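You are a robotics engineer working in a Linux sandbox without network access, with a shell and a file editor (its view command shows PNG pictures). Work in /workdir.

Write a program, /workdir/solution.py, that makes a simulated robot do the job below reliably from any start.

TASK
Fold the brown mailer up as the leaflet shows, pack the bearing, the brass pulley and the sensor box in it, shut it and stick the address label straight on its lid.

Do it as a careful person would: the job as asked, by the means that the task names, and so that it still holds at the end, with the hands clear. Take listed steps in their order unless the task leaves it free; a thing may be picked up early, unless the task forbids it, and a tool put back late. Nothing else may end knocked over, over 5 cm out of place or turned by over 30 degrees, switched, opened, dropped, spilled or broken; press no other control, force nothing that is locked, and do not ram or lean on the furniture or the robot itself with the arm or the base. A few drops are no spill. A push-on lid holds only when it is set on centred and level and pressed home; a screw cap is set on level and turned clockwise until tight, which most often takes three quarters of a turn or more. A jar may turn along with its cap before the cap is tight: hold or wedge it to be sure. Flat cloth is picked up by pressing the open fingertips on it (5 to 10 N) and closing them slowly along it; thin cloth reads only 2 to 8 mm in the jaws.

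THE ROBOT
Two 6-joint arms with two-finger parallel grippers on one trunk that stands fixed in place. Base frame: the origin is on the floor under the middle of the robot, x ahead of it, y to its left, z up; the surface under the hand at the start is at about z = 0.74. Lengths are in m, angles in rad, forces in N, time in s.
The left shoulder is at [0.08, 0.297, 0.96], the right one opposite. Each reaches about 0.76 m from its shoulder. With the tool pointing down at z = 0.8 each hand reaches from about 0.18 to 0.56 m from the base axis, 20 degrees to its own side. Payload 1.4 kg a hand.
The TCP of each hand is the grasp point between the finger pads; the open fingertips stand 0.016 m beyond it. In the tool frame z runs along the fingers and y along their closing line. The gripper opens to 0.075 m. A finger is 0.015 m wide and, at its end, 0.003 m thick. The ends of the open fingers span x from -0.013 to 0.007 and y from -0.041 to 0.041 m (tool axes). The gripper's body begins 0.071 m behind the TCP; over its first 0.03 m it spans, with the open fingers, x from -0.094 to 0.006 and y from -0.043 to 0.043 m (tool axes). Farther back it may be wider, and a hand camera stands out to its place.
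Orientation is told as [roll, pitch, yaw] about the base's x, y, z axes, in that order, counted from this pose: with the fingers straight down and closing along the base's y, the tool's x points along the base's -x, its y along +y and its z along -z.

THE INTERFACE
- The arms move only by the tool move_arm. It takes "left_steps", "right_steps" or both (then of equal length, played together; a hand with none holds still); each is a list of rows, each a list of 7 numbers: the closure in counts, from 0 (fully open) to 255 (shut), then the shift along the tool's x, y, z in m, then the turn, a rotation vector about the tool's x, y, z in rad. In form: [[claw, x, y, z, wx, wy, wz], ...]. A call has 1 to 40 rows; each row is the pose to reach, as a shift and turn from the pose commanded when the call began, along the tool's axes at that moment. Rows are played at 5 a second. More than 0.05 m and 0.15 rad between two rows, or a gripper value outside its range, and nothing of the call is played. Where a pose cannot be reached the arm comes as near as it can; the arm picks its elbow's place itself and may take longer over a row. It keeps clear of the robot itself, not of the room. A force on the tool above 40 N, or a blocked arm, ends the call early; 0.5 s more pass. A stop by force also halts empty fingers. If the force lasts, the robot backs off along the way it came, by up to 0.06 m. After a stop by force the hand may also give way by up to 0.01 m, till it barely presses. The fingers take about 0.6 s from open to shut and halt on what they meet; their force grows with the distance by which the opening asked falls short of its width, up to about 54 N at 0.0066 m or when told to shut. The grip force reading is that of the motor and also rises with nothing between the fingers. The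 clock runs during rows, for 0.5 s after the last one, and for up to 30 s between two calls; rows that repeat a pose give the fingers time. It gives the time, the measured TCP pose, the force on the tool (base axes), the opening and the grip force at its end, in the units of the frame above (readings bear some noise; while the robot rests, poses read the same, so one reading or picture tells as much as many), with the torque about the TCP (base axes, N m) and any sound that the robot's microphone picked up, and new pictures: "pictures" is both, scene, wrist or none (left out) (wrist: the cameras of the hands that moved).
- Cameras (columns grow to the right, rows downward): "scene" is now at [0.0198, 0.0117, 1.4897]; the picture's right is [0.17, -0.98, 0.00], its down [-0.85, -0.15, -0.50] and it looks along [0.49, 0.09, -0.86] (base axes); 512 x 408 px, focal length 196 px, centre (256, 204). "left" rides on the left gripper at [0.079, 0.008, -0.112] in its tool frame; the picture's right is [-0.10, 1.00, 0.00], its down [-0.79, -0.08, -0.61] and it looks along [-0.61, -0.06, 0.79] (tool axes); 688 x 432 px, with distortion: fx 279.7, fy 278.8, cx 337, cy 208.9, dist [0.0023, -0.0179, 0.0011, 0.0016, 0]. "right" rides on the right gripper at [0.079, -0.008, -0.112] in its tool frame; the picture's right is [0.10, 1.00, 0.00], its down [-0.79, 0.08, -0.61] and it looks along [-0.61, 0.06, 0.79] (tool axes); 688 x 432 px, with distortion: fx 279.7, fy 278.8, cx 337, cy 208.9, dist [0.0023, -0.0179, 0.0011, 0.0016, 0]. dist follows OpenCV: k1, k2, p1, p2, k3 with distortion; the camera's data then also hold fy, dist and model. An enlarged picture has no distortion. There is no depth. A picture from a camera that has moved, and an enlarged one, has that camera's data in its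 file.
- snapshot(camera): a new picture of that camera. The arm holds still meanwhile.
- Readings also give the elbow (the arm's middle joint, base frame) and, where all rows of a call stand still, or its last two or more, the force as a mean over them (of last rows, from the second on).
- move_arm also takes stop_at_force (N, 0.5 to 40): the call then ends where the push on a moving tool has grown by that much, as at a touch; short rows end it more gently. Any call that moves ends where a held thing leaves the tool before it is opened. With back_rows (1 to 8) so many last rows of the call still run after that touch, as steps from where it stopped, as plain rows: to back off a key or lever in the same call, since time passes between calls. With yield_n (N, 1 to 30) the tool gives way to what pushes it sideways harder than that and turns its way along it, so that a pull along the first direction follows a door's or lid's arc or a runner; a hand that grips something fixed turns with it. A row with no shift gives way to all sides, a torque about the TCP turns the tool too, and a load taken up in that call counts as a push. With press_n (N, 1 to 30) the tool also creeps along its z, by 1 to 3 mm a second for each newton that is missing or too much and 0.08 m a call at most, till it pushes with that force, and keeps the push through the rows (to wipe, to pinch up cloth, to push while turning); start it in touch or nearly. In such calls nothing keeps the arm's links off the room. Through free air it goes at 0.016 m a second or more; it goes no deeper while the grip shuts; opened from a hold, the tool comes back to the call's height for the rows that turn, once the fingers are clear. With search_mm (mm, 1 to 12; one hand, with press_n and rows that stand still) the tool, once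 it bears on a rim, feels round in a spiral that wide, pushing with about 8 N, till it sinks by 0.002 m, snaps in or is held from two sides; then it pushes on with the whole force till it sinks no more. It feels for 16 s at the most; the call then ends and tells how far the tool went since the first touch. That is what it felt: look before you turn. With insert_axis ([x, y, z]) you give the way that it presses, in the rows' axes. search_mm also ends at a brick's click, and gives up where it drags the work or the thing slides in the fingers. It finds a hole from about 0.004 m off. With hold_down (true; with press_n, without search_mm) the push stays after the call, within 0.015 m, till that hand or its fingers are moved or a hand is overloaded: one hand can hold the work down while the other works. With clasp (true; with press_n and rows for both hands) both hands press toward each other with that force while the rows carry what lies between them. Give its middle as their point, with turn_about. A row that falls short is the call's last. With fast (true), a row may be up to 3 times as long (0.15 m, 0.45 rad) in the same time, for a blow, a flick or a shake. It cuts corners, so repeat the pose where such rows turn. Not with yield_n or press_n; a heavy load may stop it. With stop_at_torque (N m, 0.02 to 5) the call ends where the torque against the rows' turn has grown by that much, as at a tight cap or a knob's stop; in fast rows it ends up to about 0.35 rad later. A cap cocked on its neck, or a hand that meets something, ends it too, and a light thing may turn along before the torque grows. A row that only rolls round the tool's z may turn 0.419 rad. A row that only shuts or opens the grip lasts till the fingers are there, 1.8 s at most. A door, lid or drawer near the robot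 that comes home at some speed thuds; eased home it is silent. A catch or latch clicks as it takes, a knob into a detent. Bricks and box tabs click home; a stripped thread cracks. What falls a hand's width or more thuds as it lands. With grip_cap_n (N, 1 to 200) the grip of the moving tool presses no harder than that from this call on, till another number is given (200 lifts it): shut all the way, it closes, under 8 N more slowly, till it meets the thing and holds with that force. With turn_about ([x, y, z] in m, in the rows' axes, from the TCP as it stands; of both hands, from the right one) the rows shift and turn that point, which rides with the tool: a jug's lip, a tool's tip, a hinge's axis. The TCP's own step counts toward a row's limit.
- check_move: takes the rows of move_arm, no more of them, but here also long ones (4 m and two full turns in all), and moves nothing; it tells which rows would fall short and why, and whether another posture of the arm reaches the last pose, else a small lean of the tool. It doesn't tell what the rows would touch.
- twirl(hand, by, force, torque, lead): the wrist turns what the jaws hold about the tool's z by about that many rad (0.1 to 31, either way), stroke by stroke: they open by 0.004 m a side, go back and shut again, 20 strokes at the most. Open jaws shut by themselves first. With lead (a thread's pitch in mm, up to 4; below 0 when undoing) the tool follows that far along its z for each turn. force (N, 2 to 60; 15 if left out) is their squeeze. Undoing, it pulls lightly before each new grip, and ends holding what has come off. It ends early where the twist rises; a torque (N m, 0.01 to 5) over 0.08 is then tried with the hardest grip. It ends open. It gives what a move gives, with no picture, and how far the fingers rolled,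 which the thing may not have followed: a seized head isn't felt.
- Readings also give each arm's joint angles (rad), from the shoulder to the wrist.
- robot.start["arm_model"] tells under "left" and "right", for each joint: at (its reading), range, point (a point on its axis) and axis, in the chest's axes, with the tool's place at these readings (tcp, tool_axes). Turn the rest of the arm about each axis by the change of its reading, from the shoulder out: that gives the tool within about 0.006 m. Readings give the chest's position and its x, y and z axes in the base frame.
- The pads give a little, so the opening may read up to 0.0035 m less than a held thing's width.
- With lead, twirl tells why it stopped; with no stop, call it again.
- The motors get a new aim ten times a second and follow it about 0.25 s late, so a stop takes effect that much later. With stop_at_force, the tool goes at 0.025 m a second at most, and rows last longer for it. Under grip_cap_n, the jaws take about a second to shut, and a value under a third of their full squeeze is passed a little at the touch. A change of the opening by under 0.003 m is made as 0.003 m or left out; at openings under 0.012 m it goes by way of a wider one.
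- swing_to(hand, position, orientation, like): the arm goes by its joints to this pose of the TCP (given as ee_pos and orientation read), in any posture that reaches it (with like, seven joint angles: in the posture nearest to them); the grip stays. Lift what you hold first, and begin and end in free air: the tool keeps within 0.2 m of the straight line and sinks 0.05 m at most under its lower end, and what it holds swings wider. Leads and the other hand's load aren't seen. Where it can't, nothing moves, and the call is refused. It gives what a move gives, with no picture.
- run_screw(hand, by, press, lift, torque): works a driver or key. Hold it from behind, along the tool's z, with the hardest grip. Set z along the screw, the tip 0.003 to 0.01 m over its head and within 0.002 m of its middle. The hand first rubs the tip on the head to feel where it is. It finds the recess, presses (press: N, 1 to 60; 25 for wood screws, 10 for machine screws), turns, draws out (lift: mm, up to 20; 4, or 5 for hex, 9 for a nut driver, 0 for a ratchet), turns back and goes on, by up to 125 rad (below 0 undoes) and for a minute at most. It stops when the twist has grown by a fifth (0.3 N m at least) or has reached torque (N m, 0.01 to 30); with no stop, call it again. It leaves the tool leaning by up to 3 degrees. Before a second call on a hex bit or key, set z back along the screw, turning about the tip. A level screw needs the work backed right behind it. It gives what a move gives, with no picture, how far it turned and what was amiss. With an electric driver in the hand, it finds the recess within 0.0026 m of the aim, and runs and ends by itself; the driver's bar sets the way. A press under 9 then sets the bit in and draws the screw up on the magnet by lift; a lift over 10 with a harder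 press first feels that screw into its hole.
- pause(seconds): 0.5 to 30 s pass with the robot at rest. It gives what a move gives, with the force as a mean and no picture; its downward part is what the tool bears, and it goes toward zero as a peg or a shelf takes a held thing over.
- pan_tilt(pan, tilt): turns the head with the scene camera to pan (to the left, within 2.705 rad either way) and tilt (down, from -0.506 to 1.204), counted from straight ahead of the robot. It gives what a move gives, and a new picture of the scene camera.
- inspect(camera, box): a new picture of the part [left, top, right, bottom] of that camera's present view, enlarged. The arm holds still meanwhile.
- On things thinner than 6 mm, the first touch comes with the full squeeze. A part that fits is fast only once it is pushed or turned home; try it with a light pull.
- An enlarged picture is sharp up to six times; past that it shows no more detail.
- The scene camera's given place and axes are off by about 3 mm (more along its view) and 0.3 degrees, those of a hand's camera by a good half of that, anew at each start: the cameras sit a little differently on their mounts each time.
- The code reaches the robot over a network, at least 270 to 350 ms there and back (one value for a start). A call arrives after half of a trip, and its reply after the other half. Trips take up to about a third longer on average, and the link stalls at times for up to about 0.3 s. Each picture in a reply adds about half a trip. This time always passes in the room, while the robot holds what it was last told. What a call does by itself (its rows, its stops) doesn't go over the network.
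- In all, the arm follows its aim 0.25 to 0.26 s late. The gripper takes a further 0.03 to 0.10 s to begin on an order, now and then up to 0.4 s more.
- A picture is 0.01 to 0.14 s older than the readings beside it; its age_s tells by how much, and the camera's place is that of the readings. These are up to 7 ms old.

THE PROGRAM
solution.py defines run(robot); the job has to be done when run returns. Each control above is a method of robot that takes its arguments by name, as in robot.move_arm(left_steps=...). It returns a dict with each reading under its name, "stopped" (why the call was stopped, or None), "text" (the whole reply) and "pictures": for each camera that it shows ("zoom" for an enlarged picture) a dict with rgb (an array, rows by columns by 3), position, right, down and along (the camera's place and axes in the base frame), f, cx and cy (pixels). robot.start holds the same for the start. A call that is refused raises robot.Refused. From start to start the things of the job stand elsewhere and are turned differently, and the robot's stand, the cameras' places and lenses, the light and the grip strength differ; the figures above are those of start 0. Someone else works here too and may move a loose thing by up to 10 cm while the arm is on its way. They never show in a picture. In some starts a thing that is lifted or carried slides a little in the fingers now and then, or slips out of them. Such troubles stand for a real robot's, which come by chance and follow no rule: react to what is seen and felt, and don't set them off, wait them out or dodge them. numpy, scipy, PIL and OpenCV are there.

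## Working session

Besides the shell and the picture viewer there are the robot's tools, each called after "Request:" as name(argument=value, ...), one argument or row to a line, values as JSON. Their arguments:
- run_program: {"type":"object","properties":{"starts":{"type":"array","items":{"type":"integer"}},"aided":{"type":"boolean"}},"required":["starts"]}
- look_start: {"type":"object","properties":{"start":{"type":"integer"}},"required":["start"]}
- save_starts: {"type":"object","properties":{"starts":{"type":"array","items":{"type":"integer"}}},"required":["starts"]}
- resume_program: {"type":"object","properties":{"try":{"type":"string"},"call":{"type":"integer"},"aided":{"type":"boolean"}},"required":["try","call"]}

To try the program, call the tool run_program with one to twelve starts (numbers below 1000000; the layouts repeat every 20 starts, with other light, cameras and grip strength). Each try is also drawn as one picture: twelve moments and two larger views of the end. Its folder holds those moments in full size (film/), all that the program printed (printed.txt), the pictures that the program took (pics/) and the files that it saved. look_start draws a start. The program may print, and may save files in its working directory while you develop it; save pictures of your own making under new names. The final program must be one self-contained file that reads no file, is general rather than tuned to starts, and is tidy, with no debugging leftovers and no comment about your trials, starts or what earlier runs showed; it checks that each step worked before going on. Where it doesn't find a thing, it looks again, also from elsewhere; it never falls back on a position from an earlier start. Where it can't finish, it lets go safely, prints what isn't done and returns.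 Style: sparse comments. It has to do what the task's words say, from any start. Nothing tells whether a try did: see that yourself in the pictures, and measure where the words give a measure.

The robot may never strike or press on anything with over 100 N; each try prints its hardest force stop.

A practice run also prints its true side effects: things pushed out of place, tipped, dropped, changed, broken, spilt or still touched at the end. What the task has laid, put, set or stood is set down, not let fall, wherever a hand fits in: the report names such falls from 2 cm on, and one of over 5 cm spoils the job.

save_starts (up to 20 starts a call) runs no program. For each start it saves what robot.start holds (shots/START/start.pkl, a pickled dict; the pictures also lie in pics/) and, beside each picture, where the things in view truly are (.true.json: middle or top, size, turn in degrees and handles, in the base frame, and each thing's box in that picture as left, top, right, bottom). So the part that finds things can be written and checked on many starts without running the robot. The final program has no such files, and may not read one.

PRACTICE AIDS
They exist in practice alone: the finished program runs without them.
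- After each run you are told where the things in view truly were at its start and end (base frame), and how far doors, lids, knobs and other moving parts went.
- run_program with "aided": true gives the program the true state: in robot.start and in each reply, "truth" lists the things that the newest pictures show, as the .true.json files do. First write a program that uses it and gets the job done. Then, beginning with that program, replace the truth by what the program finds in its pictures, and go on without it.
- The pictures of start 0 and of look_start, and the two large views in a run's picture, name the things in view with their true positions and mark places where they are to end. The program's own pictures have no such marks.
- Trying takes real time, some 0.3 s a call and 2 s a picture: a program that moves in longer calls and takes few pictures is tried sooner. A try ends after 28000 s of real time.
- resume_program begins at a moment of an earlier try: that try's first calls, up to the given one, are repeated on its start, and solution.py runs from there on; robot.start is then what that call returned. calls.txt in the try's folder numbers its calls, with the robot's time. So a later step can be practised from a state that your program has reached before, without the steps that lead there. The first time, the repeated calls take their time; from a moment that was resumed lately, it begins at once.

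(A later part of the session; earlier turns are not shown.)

```bash
cd /workdir; ./lg 097_start181 'flap|wing|lid|FAILED|shut|lowered|entered|home' 60; echo; ./lg 097_start180 'side|top|edge|look|!!|FAILED' 70
```

```text
## 097_start181
places {'walls': '350 30 -90', 'right': '405 50 -90', 'left': '405 -10 -90', 'lid': '410 15 -90'} space 18 18 18 pivot 391 30 leaflet 648 8 -96 edges 200 600
 22 [57] shut: l(290 -19 5) e(1 -1 -1) g43 F(-1 0 0)
 37 [89] shut: l(295 -26 4) e(-1 0 -2) g43 F(0 1 1)
 51 [122] shut: l(162 156 9) e(0 -2 -4) g44 F(0 0 1)
 68 [166] slid: l(188 29 1) e(-17 23 0) g0 F(-3 5 3) r(83 -65 -1) e(-3 0 -1) g0 F(3 -1 2)
101 [278] wing pinched: r(96 167 12) e(4 2 -1) g2 F(1 0 0) l(60 140 4) e(5 -10 -2) g0 F(0 -1 21)
112 look (400 42 -116) seen 0.75 err(-3 -5 0.1) back=84 lid=1 right wing=-2 | fw=71 rbe=-12 rfe=6 rlw=-2.4
116 look (407 47 -90) seen 0.67 err(-2 -5 0.3) back=80 lid=1 | bw=81 fw=86 lbe=-12 rfe=6
128 look (407 47 -90) seen 0.73 err(-2 -5 0.2) back=67 lid=1 right wing=-4 | fw=86 lbe=-12 rfe=90
133 look (407 47 -90) seen 0.68 err(-2 -5 0.2) back=80 lid=0 right wing=-4 | fw=86 lbe=-12 rfe=90 rlw=-2.4
153 look (408 48 -90) seen 0.80 err(-2 -5 0.1) right outer=87 back=88 lid=0 | fw=88 lbe=-12 rfe=89 rlw=-2.3 row=90 rwt=85
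156 look (407 49 -90) seen 0.80 err(-2 -6 0.2) back=89 lid=-1 | rbe=89 rfe=89 riw=94 rlw=-2.3 row=90 rwt=85
159 look (408 0 -90) seen 0.53 err(-1 -8 -0.5) back=88 lid=-1 | bw=88 fw=88 rbe=89 rfe=89 riw=96 rlw=-2.3 row=90 rwt=85
171 look (407 -2 -90) seen 0.60 err(-1 -7 -0.3) back=89 lid=-2 left wing=-2 | bw=89 fw=89 rbe=89 rfe=89 riw=95 rlw=-2.3 row=90 rwt=86
191 look (405 -10 -89) seen 0.64 err(-2 -6 0.2) left outer=87 back=90 lid=-2 | bw=89 fw=89 lwt=81 rbe=90 rfe=90 riw=93 rlw=-2.3 row=90 rwt=87
197 look (406 14 -89) seen 0.99 err(-2 -6 0.2) back=90 lid=-2 left outer=88 right outer=87 | lbe=89 lfe=89 liw=98 low=90 lwt=81 rfe=89 rlw=-2.3 row=89 rwt=88
208 [565] shut: l(362 -19 6) e(-1 -1 -2) g43 F(0 0 0)
212 look (406 14 -89) seen 0.98 err(-2 -6 0.2) lid=-2 | bw=89 fw=89 lbe=89 lfe=89 liw=98 low=90 lwt=81
223 look (416 7 -84) seen 0.94 err(-3 -5 0.7) lid=-4 | 
235 [614] shut: l(253 98 5) e(-1 0 -2) g39 F(0 1 0)
239 look (416 7 -84) seen 0.94 err(-3 -5 -0.1) lid=-4 | bw=89 fw=89 lbe=89 lfe=89 liw=98 low=90 lwt=81
250 look (415 5 -83) seen 0.94 err(-2 -5 -0.2) lid=-4 | 
261 [661] shut: l(357 131 13) e(-1 -2 -2) g44 F(0 0 1)
265 look (415 5 -83) seen 0.94 err(-2 -5 -0.2) lid=-4 | bw=89 fw=89 lbe=89 lfe=89 liw=98 low=90 lwt=81
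276 look (415 5 -83) seen 0.94 err(-2 -5 -0.3) lid=-4 | 
280 [706] lid held: l(53 53 107) e(-3 0 -3) g2 F(1 -1 6)
281 [710] wing over: r(46 47 107) e(-6 -6 -1) g54 F(2 0 -1) l(54 52 107) e(-2 -1 -3) g2 F(0 1 8)
283 [717] wing free: r(165 -19 108) e(0 1 -1) g0 F(0 -1 0) l(53 53 107) e(-3 0 -3) g2 F(0 0 7)
284 look (419 6 -85) seen 0.88 err(-3 -5 0.1) right wing=84 | bw=90 lbe=89 liw=98 low=90 lwt=81 rlw=87 rwt=88
285 [724] flap pinched: l(55 46 107) e(-3 0 -3) g2 F(0 2 7) r(-6 53 160) e(4 3 -5) g2 F(-1 4 8)
287 [730] wing over: l(53 52 107) e(1 -1 -3) g54 F(2 -6 0) r(-7 52 159) e(3 1 -5) g2 F(0 -1 9)
288 [733] wing squeezed: l(51 44 103) e(-1 -8 -7) g5 F(1 0 8) r(-7 52 159) e(3 2 -5) g2 F(1 -1 9)
== wings: call 289 sim 735 real 1561
294 [742] flap 67 r 42 give 10 force 7.0: r(-16 30 169) e(-6 -24 -19) g55 F(-3 10 3) l(53 50 104) e(1 -2 -7) g5 F(0 -3 7)
295 [744] flap 115 r 35 give 17 force 5.5: r(-6 30 138) e(4 -1 -22) g55 F(-1 2 5) l(52 47 104) e(0 -5 -7) g5 F(1 0 7)
296 [746] flap held: r(-9 41 139) e(1 10 5) g26 F(2 -2 2) l(52 44 103) e(0 -7 -7) g5 F(0 -2 7)
302 [756] flap 93 r 33 give 18 force 4.5: r(0 29 151) e(10 -7 -13) g55 F(0 3 1) l(52 46 103) e(0 -6 -7) g5 F(0 -2 6)
303 [757] flap 114 r 32 give 20 force 3.0: r(0 31 140) e(10 3 -3) g54 F(-1 2 3) l(52 45 103) e(0 -7 -7) g5 F(0 -1 6)
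304 [760] flap held: r(-1 38 141) e(9 9 7) g26 F(-1 4 0) l(52 43 103) e(0 -9 -7) g5 F(-1 -1 8)
310 [769] flap 103 r 33 give 20 force 4.5: r(-1 26 145) e(9 -9 -18) g54 F(0 2 0) l(52 45 103) e(0 -7 -7) g5 F(0 -1 7)
311 [771] flap held: r(-2 38 140) e(8 8 6) g26 F(-1 4 1) l(52 43 103) e(0 -9 -7) g5 F(0 -1 5)
== flap: call 311 sim 771 real 1666
312 [777] flap squeezed: r(-3 37 139) e(7 7 5) g26 F(1 1 1)
313 [780] lowered: r(-7 -23 95) e(3 -2 2) g27 F(1 0 5)
314 [782] entered: r(-8 -39 66) e(2 -6 -2) g27 F(2 0 4)
316 [786] home: r(-4 -58 52) e(6 -3 3) g57 F(1 -2 15)
321 look (423 4 -83) seen 0.72 err(0 -10 0.2) lid=52 | liw=97 llw=103 low=90 lwt=82 rbe=89 rfe=89 riw=90 rlw=88 row=90 rwt=89
326 look (421 30 -89) seen 0.66 err(2 -8 -0.4) lid=53 | lfe=89 liw=97 llw=103 low=90 lwt=82 rfe=89 riw=90 rlw=88 row=90 rwt=89
331 look (421 34 -90) seen 0.59 err(2 -6 -0.1) lid=54 | lfe=89 liw=97 llw=103 low=90 lwt=82 rfe=89 riw=90 rlw=88 row=90 rwt=89
FAILED the lid does not stay shut

## 097_start180
 4 look (316 121 -90) seen 0.96 err(-2 1 -0.2) | 
 6 look (316 121 -90) seen 0.96 err(-2 1 -0.2) | 
 14 look (316 121 -90) seen 0.96 err(-2 1 -0.2) | 
places {'walls': '360 50 -90', 'right': '405 90 -90', 'left': '405 -10 -90', 'lid': '410 15 -90'} space 18 18 18 pivot 401 50 leaflet 816 44 -94 edges 200 648
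 35 look (316 121 -90) seen 0.96 err(-2 1 -0.2) | 
 48 look (354 55 -85) seen 0.96 err(-2 0 0.0) | 
 58 look (354 55 -85) seen 0.96 err(-2 0 -0.0) | 
 68 look (355 49 -85) seen 0.96 err(-1 0 0.4) | 
 77 look (355 49 -85) seen 0.96 err(-1 0 0.4) | 
 87 look (356 48 -86) seen 0.96 err(-1 0 0.2) | 
 93 look (356 48 -86) seen 0.96 err(-1 0 0.2) | 
 96 look (356 48 -86) seen 0.93 err(-1 0 0.2) front=1 right front ear=0 | 
 98 [255] edge: r(90 -69 8) e(-8 0 0) g70 F(5 0 -1) l(40 -23 6) e(4 1 0) g0 F(1 0 22)
104 look (357 50 -86) seen 0.72 err(-1 1 -0.1) front=23 right front ear=26 | fw=26 rfe=25
111 look (362 54 -85) seen 0.91 err(-2 1 0.2) front=66 right front ear=-2 | rfe=4.7
114 [308] edge: r(88 170 8) e(1 -1 0) g71 F(6 1 -2) l(58 145 5) e(3 -5 -1) g0 F(0 -1 21)
127 look (406 75 -114) seen 0.75 err(-2 1 0.5) back=83 lid=1 right wing=-2 | fw=71 rbe=-10 rfe=4.8 rlw=-2.4
131 look (410 88 -90) seen 0.78 err(-2 1 0.4) back=79 lid=2 | bw=81 fw=86 lbe=-10 rfe=5
143 look (410 88 -90) seen 0.74 err(-2 1 0.3) back=68 lid=0 right wing=-3 | fw=86 lbe=-10 rfe=88
148 look (411 87 -90) seen 0.77 err(-1 1 -0.1) back=82 lid=-0 right wing=-4 | fw=86 lbe=-10 rfe=88 rlw=-2.4
151 [430] edge: r(161 -28 10) e(-5 -1 -2) g71 F(5 0 -1) l(60 -58 29) e(1 0 0) g3 F(0 0 18)
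152 [434] top bent: r(65 -32 38) e(-8 -5 -3) g70 F(2 -1 0)
154 look (411 87 -90) seen 0.72 err(-1 1 0.1) right top=0 | fw=86 lbe=-10 rfe=88 rlw=-2.4
156 [447] edge: r(160 -28 10) e(-5 -1 -3) g71 F(7 0 -1) l(60 -58 29) e(1 0 0) g3 F(2 -1 19)
157 [451] top bent: r(76 -28 38) e(2 -1 -4) g70 F(3 0 2)
159 look (411 87 -90) seen 0.69 err(-2 1 0.3) right top=62 | fw=86 lbe=-10 rfe=88 riw=2.4 rlw=-2.4 rwt=64
162 [462] side ajar: r(72 -22 83) e(-20 2 13) g73 F(1 0 -1)
163 [466] side up: r(41 -24 81) e(-19 0 16) g73 F(1 -1 0)
164 [470] side up: r(41 -23 82) e(-20 1 17) g73 F(1 -1 0)
165 [474] side up: r(41 -22 84) e(-20 2 18) g73 F(1 0 1)
167 look (411 88 -90) seen 0.69 err(-2 1 0.4) right outer=-0 back=82 lid=-0 | fw=86 lbe=-10 rfe=71 rlw=-2.4 rwt=49
!! stopped in row 8 (right hand): the force on the tool passed its limit at 40 N (the reading 7 of 9 []
171 [494] side ajar: r(71 -28 85) e(-23 -4 16) g75 F(0 0 -2)
172 [498] side up: r(42 -25 82) e(-19 -1 16) g75 F(0 1 1)
173 [502] side up: r(43 -27 81) e(-18 -3 15) g75 F(2 -1 1)
174 [506] side up: r(42 -27 81) e(-19 -3 16) g75 F(1 -1 1)
177 look (416 97 -88) seen 0.68 err(-2 1 0.2) right outer=-1 back=81 lid=-0 | bw=82 fw=86 lbe=-10 rfe=91 rwt=26
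180 [526] side ajar: r(73 -27 79) e(-22 -3 11) g75 F(0 1 0)
181 [530] side up: r(43 -24 78) e(-17 0 13) g75 F(0 -1 1)
182 [534] side up: r(43 -25 78) e(-18 0 13) g75 F(1 -2 -2)
183 [537] side up: r(42 -24 79) e(-18 0 14) g75 F(1 0 -1)
185 look (416 97 -88) seen 0.67 err(-2 1 0.0) right outer=1 back=81 lid=-0 | fw=86 lbe=-10 rfe=67 rlw=-2.4 rwt=26
188 [556] side ajar: r(71 -27 79) e(-22 -3 10) g75 F(-1 0 -1)
189 [560] side up: r(44 -26 74) e(-16 -2 9) g75 F(2 -1 1)
191 look (416 96 -88) seen 0.67 err(-2 1 -0.0) right outer=-1 back=82 lid=-0 | fw=86 lbe=-10 rfe=83 rlw=-2.3 rwt=26
194 [578] side ajar: r(76 -27 76) e(-20 -3 8) g75 F(0 -1 -2)
195 [582] side up: r(45 -25 74) e(-15 -1 9) g75 F(2 -1 1)
197 look (416 96 -88) seen 0.66 err(-2 1 -0.1) right outer=-1 back=81 lid=-0 | fw=86 lbe=-10 rfe=83 rlw=-2.3 rwt=34
200 [600] side ajar: r(71 -29 79) e(-23 -5 10) g75 F(0 0 0)
201 [604] side up: r(42 -25 77) e(-18 -1 12) g75 F(1 0 0)
202 [608] side up: r(43 -26 75) e(-17 -2 10) g75 F(3 -3 1)
204 look (416 96 -88) seen 0.66 err(-2 2 0.4) right outer=-1 back=82 lid=-1 | fw=86 lbe=-10 rfe=83 rlw=-2.3 rwt=23
FAILED a side wall does not latch
```

```bash
cd /workdir; ls runs/097_start181 runs/097_start181/film; sed -n 280,335p runs/097_start181/calls.txt | cut -c1-150; grep -n "flap" src/b_see.py
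```

```text
runs/097_start181:
calls.txt
film
film.png
log.txt
pics
printed.txt
solution.py
state_back.pkl
state_bearing.pkl
state_blank.pkl
state_cal.pkl
state_cal2.pkl
state_clear.pkl
state_ears1.pkl
state_ears2.pkl
state_flap.pkl
state_front.pkl
state_plan.pkl
state_pulley.pkl
state_sensor.pkl
state_set.pkl
state_side1.pkl
state_side2.pkl
state_survey.pkl
state_swap.pkl
state_take.pkl
state_wings.pkl

runs/097_start181/film:
00_0s.png
01_42s.png
02_75s.png
03_115s.png
04_158s.png
05_231s.png
06_288s.png
07_405s.png
08_502s.png
09_693s.png
10_810s.png
11_863s.png
280 706.0 s move_arm
281 710.5 s move_arm
282 712.6 s move_arm
283 716.6 s move_arm
284 716.9 s inspect
285 724.4 s move_arm
286 726.7 s move_arm
287 730.1 s move_arm
288 732.6 s move_arm
289 735.0 s move_arm
290 736.5 s move_arm
291 737.6 s move_arm
292 738.7 s move_arm
293 740.4 s move_arm
294 742.2 s move_arm
295 743.9 s move_arm
296 746.3 s move_arm
297 748.4 s move_arm
298 749.9 s move_arm
299 750.9 s move_arm
300 752.0 s move_arm
301 754.0 s move_arm
302 755.5 s move_arm
303 757.0 s move_arm
304 759.5 s move_arm
305 761.7 s move_arm
306 763.2 s move_arm
307 764.3 s move_arm
308 765.4 s move_arm
309 767.3 s move_arm
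310 768.8 s move_arm
311 771.1 s move_arm
312 777.1 s move_arm
313 780.4 s move_arm
314 782.3 s move_arm
315 784.6 s move_arm
316 786.5 s move_arm
317 790.0 s move_arm
318 793.3 s move_arm
319 794.4 s swing_to
320 794.8 s inspect
321 798.9 s move_arm
322 802.9 s move_arm
323 810.3 s move_arm
324 813.2 s move_arm
325 813.5 s inspect
326 817.6 s move_arm
327 821.6 s move_arm
328 829.0 s move_arm
329 831.9 s move_arm
330 832.3 s inspect
331 836.3 s move_arm
332 840.4 s move_arm
333 847.9 s move_arm
334 850.8 s move_arm
335 853.3 s move_arm
119:    'flap': ('lid', X, 204.5, [(73, 204.5), (73, 231), (71.2, 239.5), (65.7, 247.4), (58, 251.7), (50, 253.2)]),
```

```bash
cd /workdir; sed -n 1,250p src/b_see.py
```

```text
# ---------------------------------------------------------------- cameras

class View:
    """A picture and the camera that took it."""

    def __init__(self, picture, card=None):
        self.rgb = np.asarray(picture['rgb'])
        self.at = np.array(picture['position'], float)
        self.R = Rotation.from_matrix(np.column_stack([picture[k] for k in ('right', 'down', 'along')])).as_matrix()
        self.f = np.array([picture['f'], picture.get('fy') or picture['f']])
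        self.c = np.array([picture['cx'], picture['cy']]) - 0.5
        self.dist = picture.get('dist')
        self.size = np.array(self.rgb.shape[1::-1])
        im = cv2.GaussianBlur(self.rgb.astype(np.float32), (0, 0), 0.7)
        self.warmth = (im[..., 0] - im[..., 2]) / (im[..., 0] + im[..., 2] + 40)
        self.brown = np.clip(8 * (self.warmth + 0.15 - (card or np.percentile(self.warmth, 96))), -1, 1)

    def pixel(self, P, at=None, R=None):
        v = (P - (self.at if at is None else at)) @ (self.R if R is None else R)
        z = np.maximum(v[..., 2], 1e-3)
        x, y = v[..., 0] / z, v[..., 1] / z
        if self.dist is not None:
            k1, k2, p1, p2, k3 = self.dist
            r = np.minimum(x * x + y * y, 2.6)
            g = 1 + r * (k1 + r * (k2 + r * k3))
            x, y = x * g + 2 * p1 * x * y + p2 * (r + 2 * x * x), y * g + p1 * (r + 2 * y * y) + 2 * p2 * x * y
        return np.stack([x, y], -1) * self.f + self.c

    def inside(self, q, margin=0):
        return ((q > margin) & (q < self.size - 1 - margin)).all(-1)

    def plan(self, image, centre, half, step):
        """The image as if seen from straight above, at the height of `centre`; rows run along x."""
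        return sample(image, self.pixel(centre + grid(half, step)))

    def cast(self, P, z=TABLE):
        """Where the sight lines through these points meet a level plane."""
        return self.at + (P - self.at) * ((z - self.at[2]) / (P[..., 2:] - self.at[2]))


class Eye:
    """The head camera, turned to the table."""

    def __init__(self, robot):
        self.robot, self.ahead = robot, 0.0
        picture = robot.pan_tilt(pan=0, tilt=1.1)['pictures']['scene']
        self.card = np.percentile(View(picture).warmth, 99.3)
        self.wide = View(picture, self.card)

    def zoom(self, centre, radius):
        q, size = self.wide.pixel(centre + radius * np.array([X, -X, Y, -Y])), self.wide.size
        half = size * np.clip((np.ptp(q, axis=0) / size).max(), 1 / 6, 1) / 2
        mid = np.clip((q.min(0) + q.max(0)) / 2, half, size - half)
        view = View(self.robot.inspect(camera='scene', box=[round(k) for k in (*mid - half, *mid + half)])['pictures']['zoom'], self.card)
        view.at += self.ahead * self.wide.R[:, 2]
        return view

    def gauge(self, box):
        """Corrects the camera's place along its view by the known size of the flat blank."""
        view = self.zoom(box.at(0, 70), 0.24)
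        rim = Rim(view, box, {})
        q = view.pixel(rim.points(outlines(box, {}, view.at)))
        seen, ok = seek_edges(view, q, rim.normal, 5)
        outward = ((q - q.mean(0)) * rim.normal).sum(1)
        scale = np.linalg.lstsq(np.c_[outward, rim.normal][ok], ((seen - q) * rim.normal).sum(1)[ok], rcond=None)[0][0]
        self.ahead += np.clip(scale * np.linalg.norm(box.centre - view.at), -0.015, 0.015)


def grid(half, step):
    k = np.arange(-round(half / step), round(half / step) + 1) * step
    return k[:, None, None] * X + k[:, None] * Y


def best_match(image, template, yaws, step, method):
    """The score, shift from the image's middle and yaw at which the template fits best."""
    found = []
    for yaw in yaws:
        score = cv2.matchTemplate(image, template(yaw).astype(np.float32), method)
        k = np.unravel_index(score.argmax(), score.shape)
        found.append((score[k], np.r_[k - (np.array(score.shape) - 1) / 2, 0] * step, yaw))
    return max(found, key=lambda f: f[0])


def sample(image, q):
    m = np.clip(q, -1e4, 1e4).astype(np.float32).reshape(len(q), -1, 2)
    return cv2.remap(image, m, None, cv2.INTER_LINEAR).reshape(q.shape[:-1] + image.shape[2:])


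def seek_edges(view, q, n, reach):
    """Where card gives way to background along each normal."""
    d = np.arange(-reach - 2, reach + 2.01, 0.5)
    s = sample(view.brown, q[:, None] + n[:, None] * d[None, :, None])
    sharp = np.maximum(s[:, 2:-6] - s[:, 6:-2], 0)
    k = (s[:, :-8] - s[:, 8:] + sharp).argmax(1)
    i, d = np.arange(len(k)), d[4:-4]
    found = (s[i, k] > 0.15) & (s[i, k + 8] < -0.15) & view.inside(q, reach + 3)
    w = sharp ** 2 * (abs(d[None] - d[k][:, None]) <= 2)
    return q + n * ((w * d).sum(1) / (w.sum(1) + 1e-9))[:, None], found


def robust_step(f, x, prior, scale):
    r = f(x)
    J = np.stack([(f(x + e * 1e-5) - r) / 1e-5 for e in np.eye(len(x))], 1)
    w = 1 / (1 + (r / scale) ** 2)
    H = J.T @ (J * w[:, None]) + np.diag(prior)
    return x - np.linalg.solve(H, J.T @ (w * r)), r, H


# ---------------------------------------------------------------- finding the mailer

CARD = 2.6 * MM
PANELS = {  # the panel it hangs on, the hinge's axis and place, and the outline, in mm on the flat blank
    'base': (None, X, 0, [(88.3, -51.5), (88.3, 51.5)]),
    'front': ('base', -X, 51.5, [(0, -95), (7.5, -98.5), (11.5, -105.7), (86, -105.7), (86, -51.5)]),
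    'back': ('base', X, 51.5, [(86, 51.5), (86, 104.5)]),
    'lid': ('back', X, 104.5, [(78.5, 104.5), (78.5, 204.5)]),
    'flap': ('lid', X, 204.5, [(73, 204.5), (73, 231), (71.2, 239.5), (65.7, 247.4), (58, 251.7), (50, 253.2)]),
    'front ear': ('front', -Y, 85, [(85, -103.6), (107.5, -102.3), (133.3, -87.5), (133.3, -59.5), (129.5, -55.2), (85, -55.2)]),
    'back ear': ('back', -Y, 85, [(85, 55.2), (129.5, 55.2), (133.3, 59.5), (133.3, 87.5), (107.5, 102), (85, 103.3)]),
    'wing': ('lid', -Y, 77, [(77, 107.5), (80.5, 107.5), (92.8, 112.9), (100.8, 119.5), (110.5, 131.5), (122, 150.9), (122, 183), (77, 199.7)]),
    'outer': ('base', -Y, 88.3, [(88.3, -53.6), (141.5, -53.6), (141.5, 53.6), (88.3, 53.6)]),
    'top': ('outer', -Y, 141.5, [(141.5, -49.5), (148, -49.2), (148, 49.2), (141.5, 49.5)]),
    'inner': ('top', -Y, 148, [(148, -49.2), (200.5, -46.2), (200.5, 46.2), (148, 49.2)])}


class Box:
    """A place on the table. For the mailer, u runs to its right and v toward its lid, from the middle of its base."""

    def __init__(self, centre, yaw):
        self.centre, self.yaw = np.array([centre[0], centre[1], TABLE]), yaw
        self.R = rot(Z * yaw)
        self.u, self.v = self.R[:, 0], self.R[:, 1]

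    def at(self, u, v, z=0.0):
        return self.centre + self.R @ np.array([u, v, z]) * MM


def outlines(box, folds, eye=None):
    """The corners of each panel's half, on the face turned to the eye. Folds are in degrees, by panel or by hand and panel."""
    shapes = []
    for h in HANDS:
        M, poses = box.R * [-SIDE[h], 1, 1], {None: (np.eye(3), 0 * Z)}
        for name, (parent, axis, place, corners) in PANELS.items():
            R, p = poses[parent]
            hinge, turn = place * np.cross(Z, axis), rot(axis * folds.get(f'{h} {name}', folds.get(name, 0)) * DEG)
            R, p = poses[name] = R @ turn, p + R @ (hinge - turn @ hinge)
            if axis[0]:
                corners = corners + [(0, corners[-1][1]), (0, corners[0][1])]
            P = box.centre + (np.array(corners) @ R.T[:2] + p + 1.3 * Z) @ M.T * MM
            face = M @ R[:, 2]
            shapes.append(P if eye is None else P + 1.1 * MM * face * np.sign((eye - P[0]) @ face))
    return shapes


def corners_on(P, centre, half, step):
    return np.round(((P - centre)[:, 1::-1] / step + round(half / step)) * 16).astype(np.int32)


def shadow(view, shapes, centre, half, step):
    """The part of the table round `centre` that the shapes hide from the camera."""
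    mask = np.zeros((2 * round(half / step) + 1,) * 2, np.uint8)
    for P in shapes:
        cv2.fillPoly(mask, [corners_on(view.cast(P), centre, half, step)], 1, shift=4)
    return mask


class Rim:
    """Points on those edges of the mailer that a camera sees against the background."""

    def __init__(self, view, box, folds):
        shapes = outlines(box, folds, view.at)
        a, b = self.ends(shapes)
        length = np.linalg.norm(b - a, axis=1)
        counts = np.where(length > 0.009, length // 0.005, 0).astype(int)
        self.edge = np.repeat(np.arange(len(a)), counts)
        self.share = np.concatenate([0.5 + (1 - 0.005 / d) * ((np.arange(n) + 0.5) / n - 0.5) for d, n in zip(length, counts) if n])[:, None]
        P = self.points(shapes)
        ahead = P + ((b - a) / (length[:, None] + 1e-9))[self.edge] * MM
        flat, across = view.cast(P), units(np.cross(view.cast(ahead) - view.cast(P), Z))
        mask = shadow(view, shapes, box.centre, 0.5, MM).astype(np.float32)
        side = sum(sample(mask, (flat - box.centre + k * across)[:, 1::-1] / MM + 500) * -np.sign(k) for k in (-0.004, -0.002, 0.002, 0.004))
        q = view.pixel(P)
        n = units((view.pixel(ahead) - q)[:, ::-1] * [1, -1])
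        n *= np.sign(side * (n * (view.pixel(flat + across * MM) - q)).sum(1))[:, None]
        keep = (abs(side) > 1.8) & view.inside(q, 6)
        self.edge, self.share, self.normal = self.edge[keep], self.share[keep], n[keep]

    def ends(self, shapes):
        return np.vstack(shapes), np.vstack([np.roll(s, -1, 0) for s in shapes])

    def points(self, shapes):
        a, b = self.ends(shapes)
        return a[self.edge] + (b - a)[self.edge] * self.share


def search_mailer(view, guess, folds, reach, turn):
    """The place near the guess where the brown patch has the mailer's shape."""
    step, half = 0.004, 0.28

    def template(yaw):
        mask = shadow(view, outlines(Box(guess.centre, yaw), folds), guess.centre, half, step)
        return 2.0 * mask - cv2.dilate(mask, np.ones((9, 9))) - 0.7 * cv2.erode(mask, np.ones((9, 9)))

    image = view.plan(view.brown, guess.centre, half + reach, step)
    _, shift, yaw = best_match(image, template, guess.yaw + np.arange(-turn, turn + 1, 3) * DEG, step, cv2.TM_CCORR)
    return Box(guess.centre + shift, wrap(yaw))


def scan_folds(view, box, folds, free):
    """The angles of the free folds that match the brown patch best; in doubt they stay as they were expected."""
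    def match(name, angle):
        mask = np.zeros(view.brown.shape, np.uint8)
        for P in outlines(box, {**folds, name: angle}):
            cv2.fillPoly(mask, [np.round(view.pixel(P) * 16).astype(np.int32)], 1, shift=4)
        return (view.brown * mask).sum() - 3 * abs(angle - folds.get(name, 0))

    for name in free:
        folds = {**folds, name: max(range(0, 111, 3), key=lambda angle: match(name, angle))}
    return folds


def fit_mailer(view, box, folds, free=()):
    """Fits the place and the free folds to the edges seen; also gives the share of the edges that were found."""
    def state(x):
        return Box(box.centre[:2] + x[:2], box.yaw + x[2]), {**folds, **{k: folds.get(k, 0) + a / DEG for k, a in zip(free, x[3:])}}

    x = np.zeros(3 + len(free))
    for reach in (12, 10, 8, 6, 4, 3, 3):
        rim = Rim(view, *state(x))

        def pixels(x):
            return view.pixel(rim.points(outlines(*state(x), view.at)))

        seen, ok = seek_edges(view, pixels(x), rim.normal, reach)
        if ok.sum() < 15:
            return box, folds, 0.0
        for _ in range(2):
            x, r, _ = robust_step(lambda x: ((pixels(x) - seen) * rim.normal).sum(1)[ok], x, [1e4, 1e4, 300] + [60] * len(free), reach / 4)
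    return *state(x), (abs(r) < 1.5).sum() / len(ok)


def place_camera(view, box, span):
    """A hand camera's true place, from the outline of the flat blank."""
    shapes = outlines(box, {}, view.at)
    rim, view = Rim(view, box, {}), copy.copy(view)
    P = rim.points(shapes)
    if len(P) < 25:
        return None
```

```bash
cd /workdir; for d in runs/09[3-7]_start*; do if grep -q 'flap held' $d/log.txt; then echo -n "$(basename $d): "; grep -E '\] flap [0-9-]|flap held' $d/log.txt | sed -E 's/.*flap (-?[0-9]+) r ([0-9]+) give (-?[0-9]+) force ([0-9.]+):.*/\1,\2,\3,\4/; s/.*flap held: r\([^)]*\) e\(([^)]*)\) (g[0-9]+).*/H[\1 \2]/' | tr '\n' ' '; echo; fi; done
```

```text
094_start131: 22,36,2,7.0 37,35,3,7.0 59,35,3,6.7 74,32,4,5.4 85,29,5,5.0 95,27,5,5.2 104,27,5,5.4 H[3 0 1 g25] 
094_start132: 19,27,-0,7.0 20,28,1,7.4 22,27,1,8.2 26,27,1,9.0 63,30,1,9.8 115,53,1,8.3 79,35,-1,4.5 93,33,-0,3.0 97,32,1,2.8 H[2 1 10 g26] 
094_start133: 24,34,1,7.0 38,33,1,6.8 63,32,1,6.5 79,30,2,5.0 92,28,4,4.5 106,27,4,4.4 H[2 0 5 g26] 
094_start135: 17,29,3,7.0 20,29,3,7.6 41,28,4,8.4 67,27,6,7.3 83,23,7,5.8 94,21,8,5.2 124,47,8,5.4 85,33,3,4.5 103,29,6,3.0 H[0 0 9 g26] 
094_start137: 28,36,1,7.0 40,35,2,6.3 61,34,2,6.3 75,31,3,5.2 89,28,4,4.8 99,27,4,4.7 H[1 1 9 g27] 
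094_start138: 24,35,1,7.0 37,35,2,6.8 57,33,3,6.6 76,30,4,5.6 86,28,5,4.8 94,26,6,5.0 105,26,6,5.6 H[3 0 0 g25] 
094_start140: 24,36,3,7.0 41,35,4,6.8 53,33,5,6.1 70,30,5,6.1 78,28,6,5.4 86,25,7,6.0 100,23,8,6.5 H[4 -1 -6 g42] 76,34,1,4.5 92,31,3,3.0 100,30,3,2.6 H[1 3 10 g26] 
094_start141: 28,36,3,7.0 41,34,5,6.3 61,33,5,6.2 76,30,6,5.1 84,28,7,4.8 91,26,8,5.2 104,26,8,5.9 H[2 3 5 g24] 
094_start144: 21,31,0,7.0 27,31,1,7.1 45,30,1,7.9 69,29,2,7.1 86,25,4,5.7 95,23,5,5.1 H[-1 0 4 g27] 
094_start146: 32,41,-9,7.0 33,40,-8,5.7 40,39,-8,6.5 61,39,-8,7.2 78,35,-7,6.1 90,31,-5,5.5 97,29,-5,5.4 H[5 0 -1 g25] 
095_start142: 29,35,4,7.0 37,34,5,6.2 59,32,6,6.6 69,30,7,5.3 82,28,8,5.7 94,26,8,5.5 102,25,8,5.5 H[0 2 3 g25] 
095_start145: 18,31,2,7.0 19,31,2,7.6 24,30,2,8.4 50,30,2,9.2 71,27,4,7.7 86,23,5,6.6 100,20,7,6.1 H[1 2 1 g26] 
095_start147: 19,26,3,7.0 21,26,3,7.4 22,26,3,8.2 26,26,3,9.0 53,25,4,9.8 83,23,5,8.3 124,38,7,6.8 H[9 -1 -14 g39] 103,31,2,4.5 H[4 0 5 g26] 
095_start148: 28,35,1,7.0 38,35,2,6.3 60,33,2,6.5 72,30,3,5.3 86,27,5,5.2 99,25,6,4.9 H[0 5 12 g26] 
095_start154: 27,37,2,7.0 40,36,3,6.4 54,34,5,6.2 69,31,5,6.0 83,28,6,5.6 88,26,8,5.4 102,25,8,6.2 H[4 0 5 g26] 
095_start156: 32,36,1,7.0 44,35,2,5.7 55,34,2,5.8 70,31,3,5.9 83,29,4,5.4 95,27,5,5.3 103,27,5,5.4 H[1 2 6 g26] 
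095_start159: 19,29,2,7.0 22,28,2,7.4 23,28,3,8.2 33,28,3,9.0 69,29,3,9.3 107,32,5,7.8 H[8 -2 -7 g25] 
095_start163: 32,37,2,7.0 36,37,3,5.7 53,36,3,6.5 63,34,3,5.9 75,31,4,6.2 89,29,5,6.2 100,26,7,5.9 H[2 0 7 g26] 
095_start166: 17,30,1,7.0 18,30,1,7.6 24,30,1,8.4 62,34,1,9.2 119,61,0,7.7 75,26,-0,4.5 83,24,1,3.4 90,22,2,3.9 112,33,2,4.6 H[4 0 -4 g25] 
097_start170: 19,35,5,7.0 39,34,5,7.4 52,33,6,6.3 70,29,7,6.3 85,27,9,5.5 95,25,9,5.2 104,24,9,5.4 H[4 1 7 g25] 
097_start171: 30,37,2,7.0 38,36,4,6.0 61,36,4,6.5 75,33,5,5.2 85,31,6,4.9 94,29,7,5.2 103,28,7,5.5 H[2 0 7 g26] 
097_start172: 18,30,-0,7.0 21,30,-0,7.6 41,30,-0,8.4 64,28,1,7.4 82,24,3,6.0 92,21,5,5.3 105,21,5,5.4 H[3 0 -3 g24] 
097_start173: 17,32,-0,7.0 27,31,-0,7.7 48,30,1,7.8 75,29,2,6.7 93,26,2,5.2 103,25,3,4.5 H[2 1 1 g25] 
097_start175: 19,35,2,7.0 33,34,2,7.4 58,32,3,7.1 72,29,5,5.6 86,27,6,5.3 95,25,6,5.0 107,27,6,5.4 H[4 -1 -1 g25] 
097_start177: 26,35,3,7.0 38,35,4,6.5 61,34,5,6.5 74,31,6,5.1 82,29,6,5.0 98,26,7,5.5 H[1 0 10 g26] 
097_start178: 17,30,3,7.0 19,30,3,7.7 37,30,3,8.5 62,28,4,7.8 83,24,6,6.3 95,22,7,5.2 111,32,6,5.2 H[3 0 -4 g25] 
097_start181: 67,42,10,7.0 115,35,17,5.5 H[1 10 5 g26] 93,33,18,4.5 114,32,20,3.0 H[9 9 7 g26] 103,33,20,4.5 H[8 8 6 g26] 
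097_start184: 33,36,1,7.0 49,35,2,5.6 63,33,3,5.2 73,31,4,4.9 86,29,4,5.1 98,27,5,5.0 H[2 1 9 g26] 
097_start186: 20,34,-5,7.0 22,33,-5,7.2 25,33,-5,8.0 43,33,-5,8.8 80,32,-5,8.1 120,38,-2,6.6 H[7 0 -7 g25] 
```

```bash
cd /workdir; for d in runs/09[3-7]_start*; do if grep -q 'side ajar' $d/log.txt; then echo -n "$(basename $d): "; grep -E 'side ajar|side up' $d/log.txt | sed -E 's/.*side (ajar|up): ([lr])\(([^)]*)\) e\(([^)]*)\).*/\1-\2[\4]/' | tr '\n' ' '; echo; fi; done; ls runs/097_start180/pics | tail -30
```

```text
093_start104: ajar-r[-17 3 13] up-r[-3 4 11] up-r[-3 5 11] up-r[-3 5 8] ajar-l[-8 -1 2] up-l[-1 1 -2] 
093_start107: ajar-r[-10 1 7] up-r[-2 2 1] ajar-l[-8 2 2] up-l[-2 2 -1] 
093_start108: ajar-r[-8 2 6] up-r[-1 0 1] ajar-l[-10 -2 3] up-l[-2 -1 1] 
093_start110: ajar-r[-18 3 13] up-r[-2 3 8] ajar-l[-9 0 5] up-l[-2 0 0] 
093_start114: ajar-r[-11 -1 8] up-r[-2 -1 3] ajar-l[-9 -1 4] up-l[-2 2 1] 
093_start116: ajar-r[-18 1 12] up-r[-4 3 12] up-r[-5 5 12] up-r[-4 5 10] ajar-r[-19 -3 10] up-r[-4 1 5] ajar-l[-7 -3 0] up-l[-4 0 1] 
093_start121: ajar-r[-12 2 10] up-r[-2 1 4] ajar-l[-12 -2 5] up-l[-4 1 2] 
093_start122: ajar-r[-9 1 5] up-r[-11 -5 9] up-r[-13 -1 13] up-r[-15 0 14] ajar-r[-14 -5 2] up-r[-1 3 0] ajar-l[-9 -1 4] up-l[-1 1 0] 
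093_start123: ajar-r[-14 0 7] up-r[-2 4 6] ajar-l[-11 -1 5] up-l[-4 1 2] 
093_start125: ajar-r[-10 0 7] up-r[-2 2 3] ajar-l[-10 1 6] up-l[-3 1 1] 
093_start126: ajar-r[-10 -2 5] up-r[-2 3 3] ajar-l[-10 0 6] up-l[-3 1 -1] 
094_start131: ajar-r[-11 -5 0] up-r[-1 -2 -3] ajar-r[-15 -5 4] up-r[0 0 -1] ajar-l[-11 0 6] up-l[-3 -1 -1] 
094_start132: ajar-r[-10 -3 0] up-r[-2 0 -1] ajar-l[-9 1 4] up-l[-3 0 -2] 
094_start133: ajar-r[-17 3 12] up-r[-4 2 5] ajar-l[-7 0 4] up-l[-3 -1 -2] 
094_start135: ajar-r[-10 -1 8] up-r[-2 -1 0] ajar-l[-10 0 3] up-l[-4 -1 0] 
094_start137: ajar-r[-9 -1 7] up-r[-1 -1 1] ajar-l[-10 0 5] up-l[-3 1 0] 
094_start138: ajar-r[-13 -2 4] up-r[-1 2 -1] ajar-r[-15 -3 7] up-r[-2 2 2] ajar-l[-9 0 5] up-l[-2 -1 -1] 
094_start140: ajar-r[-18 2 11] up-r[-2 0 3] ajar-l[-8 -1 4] up-l[-1 0 -1] 
094_start141: ajar-r[-8 0 6] up-r[-3 1 0] ajar-l[-11 -1 6] up-l[-3 2 1] 
094_start143: ajar-r[-18 -5 12] up-r[-7 -1 8] ajar-r[-19 -2 11] up-r[-1 3 3] ajar-r[-18 -2 9] up-r[-1 5 1] ajar-r[-16 0 9] up-r[-1 3 3] 
094_start144: ajar-r[-17 2 11] up-r[-3 2 5] ajar-l[-7 -2 2] up-l[-1 -3 -3] 
094_start146: ajar-r[-11 5 8] up-r[-2 0 2] ajar-l[-12 -1 4] up-l[-2 1 1] 
095_start142: ajar-r[-6 -2 4] up-r[-1 1 -2] ajar-l[-12 -2 8] up-l[-1 -1 2] 
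095_start145: ajar-r[-13 -1 7] up-r[-6 13 15] up-r[-5 2 4] ajar-l[-10 0 3] up-l[-4 0 -2] 
095_start147: ajar-r[-15 0 5] up-r[-3 0 2] ajar-l[-11 1 6] up-l[-3 0 1] 
095_start148: ajar-r[-13 0 5] up-r[-1 0 -2] ajar-l[-10 1 7] up-l[-5 -1 2] 
095_start149: ajar-r[-11 2 8] up-r[-2 -1 1] ajar-l[-14 -1 7] up-l[-14 -1 10] ajar-l[-16 -5 7] up-l[-8 -1 6] ajar-l[-16 -6 8] up-l[-11 -3 5] ajar-l[-15 -6 7] up-l[-9 -3 4] 
095_start154: ajar-r[-13 2 6] up-r[-2 6 -1] ajar-l[-11 1 5] up-l[-5 -1 0] 
095_start156: ajar-r[-22 4 17] up-r[-3 2 9] ajar-l[-10 -4 1] up-l[-5 -1 0] 
095_start159: ajar-r[-15 1 7] up-r[33 8 -15] up-r[-5 0 3] ajar-l[-12 -2 4] up-l[-4 0 1] 
095_start163: ajar-r[-13 2 9] up-r[-1 2 1] ajar-l[-10 2 3] up-l[-2 1 -1] 
095_start166: ajar-r[-13 -1 7] up-r[-2 0 2] ajar-l[-11 -1 4] up-l[-11 13 14] up-l[-9 0 5] 
095_start169: ajar-r[-11 1 7] up-r[-2 -1 0] ajar-l[-14 -1 5] up-l[-3 0 1] 
096_start149: ajar-l[-12 -1 5] up-l[-1 -1 -1] 
097_start170: ajar-r[-19 2 14] up-r[-18 2 18] up-r[-19 2 18] up-r[-19 2 18] ajar-r[-14 -1 6] up-r[-2 0 3] ajar-l[-11 2 3] up-l[-3 0 -1] 
097_start171: ajar-r[-13 0 7] up-r[-17 -2 12] up-r[-16 -1 13] up-r[-16 -2 13] ajar-r[-10 1 6] up-r[0 -1 0] ajar-l[-9 2 4] up-l[-3 0 0] 
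097_start172: ajar-r[-13 -1 6] up-r[3 8 13] up-r[-5 1 4] ajar-l[-13 -1 5] up-l[-9 5 15] up-l[-10 2 6] 
097_start173: ajar-r[-19 3 13] up-r[-2 2 7] ajar-l[-7 2 3] up-l[-1 -2 -2] 
097_start175: ajar-r[-14 -1 8] up-r[-16 0 13] up-r[-17 -2 14] up-r[-18 -2 13] ajar-r[-11 -1 7] up-r[-1 -1 -1] ajar-l[-7 -1 4] up-l[-3 -1 0] 
097_start177: ajar-r[-9 1 6] up-r[-3 -1 -1] ajar-l[-10 1 4] up-l[-3 1 -1] 
097_start178: ajar-r[-9 -2 4] up-r[-2 1 1] ajar-l[-12 0 7] up-l[-4 3 5] 
097_start180: ajar-r[-20 2 13] up-r[-19 0 16] up-r[-20 1 17] up-r[-20 2 18] ajar-r[-23 -4 16] up-r[-19 -1 16] up-r[-18 -3 15] up-r[-19 -3 16] ajar-r[-22 -3 11] up-r[-17 0 13] up-r[-18 0 13] up-r[-18 0 14] ajar-r[-22 -3 10] up-r[-16 -2 9] ajar-r[-20 -3 8] up-r[-15 -1 9] ajar-r[-23 -5 10] up-r[-18 -1 12] up-r[-17 -2 10] 
097_start181: ajar-r[-13 2 9] up-r[-2 2 -2] ajar-l[-10 -2 3] up-l[-3 0 -1] 
097_start184: ajar-r[-24 2 18] up-r[-23 -1 21] up-r[-22 0 22] up-r[-21 0 20] ajar-r[-25 -2 18] up-r[-24 -5 20] up-r[-24 -5 21] up-r[-24 -6 20] ajar-r[-23 -3 10] up-r[-18 -5 11] ajar-r[13 -1 -25] up-r[40 4 -30] up-r[38 0 -33] up-r[39 3 -30] ajar-r[-15 -4 3] up-r[-2 1 2] ajar-l[-8 0 3] up-l[-1 -2 -4] 
097_start186: ajar-r[-12 0 5] up-r[-1 0 0] ajar-l[-9 0 5] up-l[-3 -2 -1] 
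097_start189: ajar-r[-9 -1 5] up-r[-2 -2 0] ajar-l[-9 0 6] up-l[-2 -1 -2] 
133_zoom.json
133_zoom.png
141_zoom.json
141_zoom.png
160_zoom.json
160_zoom.png
165_zoom.json
165_zoom.png
179_zoom.json
179_zoom.png
184_zoom.json
184_zoom.png
191_zoom.json
191_zoom.png
197_zoom.json
197_zoom.png
206_zoom.json
206_zoom.png
217_zoom.json
217_zoom.png
226_zoom.json
226_zoom.png
233_zoom.json
233_zoom.png
239_zoom.json
239_zoom.png
247_zoom.json
247_zoom.png
253_scene.json
253_scene.png
```

```bash
cd /workdir; for d in runs/09[4-7]_start*; do if grep -q 'wing over' $d/log.txt; then echo -n "$(basename $d | cut -c1-3,10-): "; grep -E 'wing over|wing squeezed' $d/log.txt | sed -E 's/.*wing (o|s)[a-z]+: ([lr])\(([^)]*)\) e\(([^)]*)\) (g[0-9]+).*/\1\2[\4 \5]/' | sed 's/ g5[0-9]//' | tr '\n' ' '; echo; fi; done; for s in 170 171 175 184; do ./lg 097_start$s 'right outer=|right top=|edge: r\(1[56]' 9 | cut -c1-170; done
```

```text
094131: or[0 -5 -1] ol[-1 0 1] sl[-1 -3 -4 g6] 
094132: or[0 -5 -1] ol[-2 -5 -4] sl[-1 -5 -7 g6] 
094133: or[1 -5 -2] ol[-2 -2 0] sl[2 -4 -6 g6] 
094135: or[2 -3 -4] ol[-1 -3 -1] sl[0 -1 -5 g6] 
094137: or[-1 -6 0] ol[-2 0 -2] sl[-1 -3 -7 g6] 
094138: or[0 -4 -1] ol[-2 -3 -4] sl[-2 -5 -8 g6] 
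094140: or[1 -1 -2] ol[-1 -5 -2] sl[1 -5 -6 g5] 
094141: or[0 -3 -3] ol[0 -1 2] sl[2 -4 -5 g5] 
094144: or[0 -6 -1] ol[0 -1 1] sl[1 -3 -5 g6] 
094146: or[-1 -4 -1] ol[-2 -2 -7] sl[1 -6 -11 g6] 
095142: or[1 -5 -1] ol[4 -3 5] sl[1 -4 1 g6] 
095145: or[-2 -5 0] ol[0 -1 -5] sl[2 -3 -8 g5] 
095147: or[1 -6 1] ol[-2 -2 -2] sl[0 -5 -9 g6] 
095148: or[0 -3 2] ol[0 -3 -3] sl[1 -6 -8 g4] 
095154: or[0 -4 -2] ol[-1 -1 -3] sl[-2 -5 -8 g6] 
095156: or[1 -2 -2] ol[0 -2 -1] sl[0 -3 -5 g6] 
095159: or[2 -5 -3] ol[-1 -3 -6] sl[0 -5 -11 g6] 
095163: or[3 -2 -3] ol[1 -2 -3] sl[3 -3 -8 g5] 
095166: or[1 -4 -1] ol[0 -3 -3] sl[2 -4 -9 g6] 
097170: or[-1 -4 -6] ol[-2 -1 -4] sl[0 0 -7 g5] 
097171: or[3 -3 -3] ol[-1 -3 -2] sl[0 -4 -6 g6] 
097172: or[-1 -5 2] ol[1 4 1] sl[2 -1 -4 g5] 
097173: or[0 -5 -1] ol[1 -1 -5] sl[1 -4 -8 g6] 
097175: or[0 -4 -5] ol[-2 -2 -5] sl[0 -4 -10 g6] 
097177: or[3 -3 -2] ol[0 0 -2] sl[-1 -4 -7 g6] 
097178: or[-1 -5 -1] ol[0 -1 0] sl[0 -3 -6 g6] 
097181: or[-6 -6 -1] ol[1 -1 -3] sl[-1 -8 -7 g5] 
097184: or[0 -6 -1] ol[-1 -2 1] sl[1 -5 -6 g6] 
097186: or[-2 -6 0] ol[-1 -4 -5] sl[2 -4 -8 g6] 
097189: or[-3 -6 -2] ol[12 20 6] sl[11 3 -30 g0] ol[12 18 4] sl[10 0 -31 g0] ol[16 17 4] sl[11 -1 -30 g0] 
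## 097_start170
130 [377] edge: r(162 -28 11) e(-3 -1 -2) g71 F(5 -1 -1) l(60 -54 27) e(3 5 -2) g3 F(1 -1 17)
133 look (382 70 -89) seen 0.67 err(-1 1 0.1) right top=65 | fw=86 lbe=-10 rfe=90 riw=3.1 rlw=-2.0 rwt=66
141 look (383 71 -89) seen 0.67 err(-1 2 0.2) right outer=1 back=81 lid=-0 | fw=86 lbe=-10 rfe=73 rlw=-2.0 rwt=51
152 look (383 72 -89) seen 0.80 err(0 1 0.2) right outer=87 back=89 lid=-0 | fw=88 lbe=-10 rfe=89 rlw=-2.0 row=89 rwt=86
196 look (404 15 -90) seen 0.98 err(-1 2 0.1) back=90 lid=-3 left outer=88 right outer=88 | lfe=89 liw=99 low=90 lwt=80 rfe=89 riw=88 row=90 rwt=92
## 097_start171
127 [360] edge: r(163 -29 11) e(-2 -1 -3) g70 F(5 1 -1) l(59 -58 27) e(4 1 -3) g3 F(1 -1 17)
130 look (412 31 -90) seen 0.52 err(2 2 0.6) right top=68 | fw=86 lbe=-10 rfe=90 riw=3.1 rwt=68
138 look (412 32 -90) seen 0.54 err(1 2 0.4) right outer=0 back=80 lid=-0 | fw=86 lbe=-10 rfe=75 rwt=54
149 look (412 33 -90) seen 0.62 err(1 3 0.3) right outer=87 back=87 lid=5 | bw=88 fw=88 lbe=-10 row=89 rwt=88
198 look (404 12 -90) seen 0.97 err(2 2 0.6) back=89 lid=-1 left outer=88 right outer=88 | lfe=89 liw=99 low=90 lwt=80 rfe=89 riw=87 row=90 rwt=92
## 097_start175
121 [348] edge: r(162 -29 11) e(-4 -2 -4) g70 F(5 1 -3) l(60 -55 25) e(5 1 -4) g2 F(0 0 18)
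124 look (409 51 -90) seen 0.63 err(2 3 -0.1) right top=66 | fw=86 lbe=-9 rfe=89 riw=2.2 rwt=67
132 look (410 53 -90) seen 0.62 err(2 3 -0.1) right outer=1 back=80 lid=-1 | fw=86 lbe=-9 rfe=74 rwt=53
142 look (410 53 -90) seen 0.81 err(2 3 -0.2) right outer=87 back=89 lid=-0 | fw=88 lbe=-9 rfe=89 row=89 rwt=87
186 look (404 12 -90) seen 0.98 err(2 3 0.2) back=90 lid=-2 left outer=87 right outer=88 | lfe=89 liw=96 low=90 lwt=83 rfe=89 riw=87 row=90 rwt=92
## 097_start184
132 [374] edge: r(162 -27 12) e(-4 0 -2) g70 F(4 0 -1) l(58 -56 25) e(0 -3 -4) g2 F(0 -2 17)
135 look (406 147 -90) seen 0.65 err(-7 1 0.3) right top=18 | bw=80 fw=88 lbe=-10 rwt=20
138 look (406 147 -90) seen 0.63 err(-7 1 0.4) right top=65 | bw=80 fw=88 lbe=-10 riw=2.1 rwt=66
146 look (406 148 -90) seen 0.62 err(-8 2 -0.1) right outer=-1 back=80 lid=-1 | bw=80 fw=88 lbe=-10 rfe=69
154 look (409 155 -88) seen 0.60 err(-7 1 -0.0) right outer=-1 back=80 lid=-1 | bw=80 fw=88 lbe=-10 rfe=65
160 look (409 154 -88) seen 0.60 err(-7 1 -0.1) right outer=-1 back=80 lid=-1 | fw=88 lbe=-10 rfe=65 rwt=49
168 look (409 154 -89) seen 0.63 err(-7 1 0.2) right outer=6 back=80 lid=-2 | fw=87 lbe=-10 rfe=78 rwt=65
182 look (407 153 -89) seen 0.66 err(-7 2 -0.1) right outer=84 back=89 lid=-2 | bw=88 fw=88 lbe=-10 row=90 rwt=80
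227 look (403 12 -90) seen 0.95 err(-8 1 0.1) back=89 lid=-1 left outer=88 right outer=87 | low=90 lwt=81 rbe=89 rfe=89 riw=96 row=90 rwt=84
```

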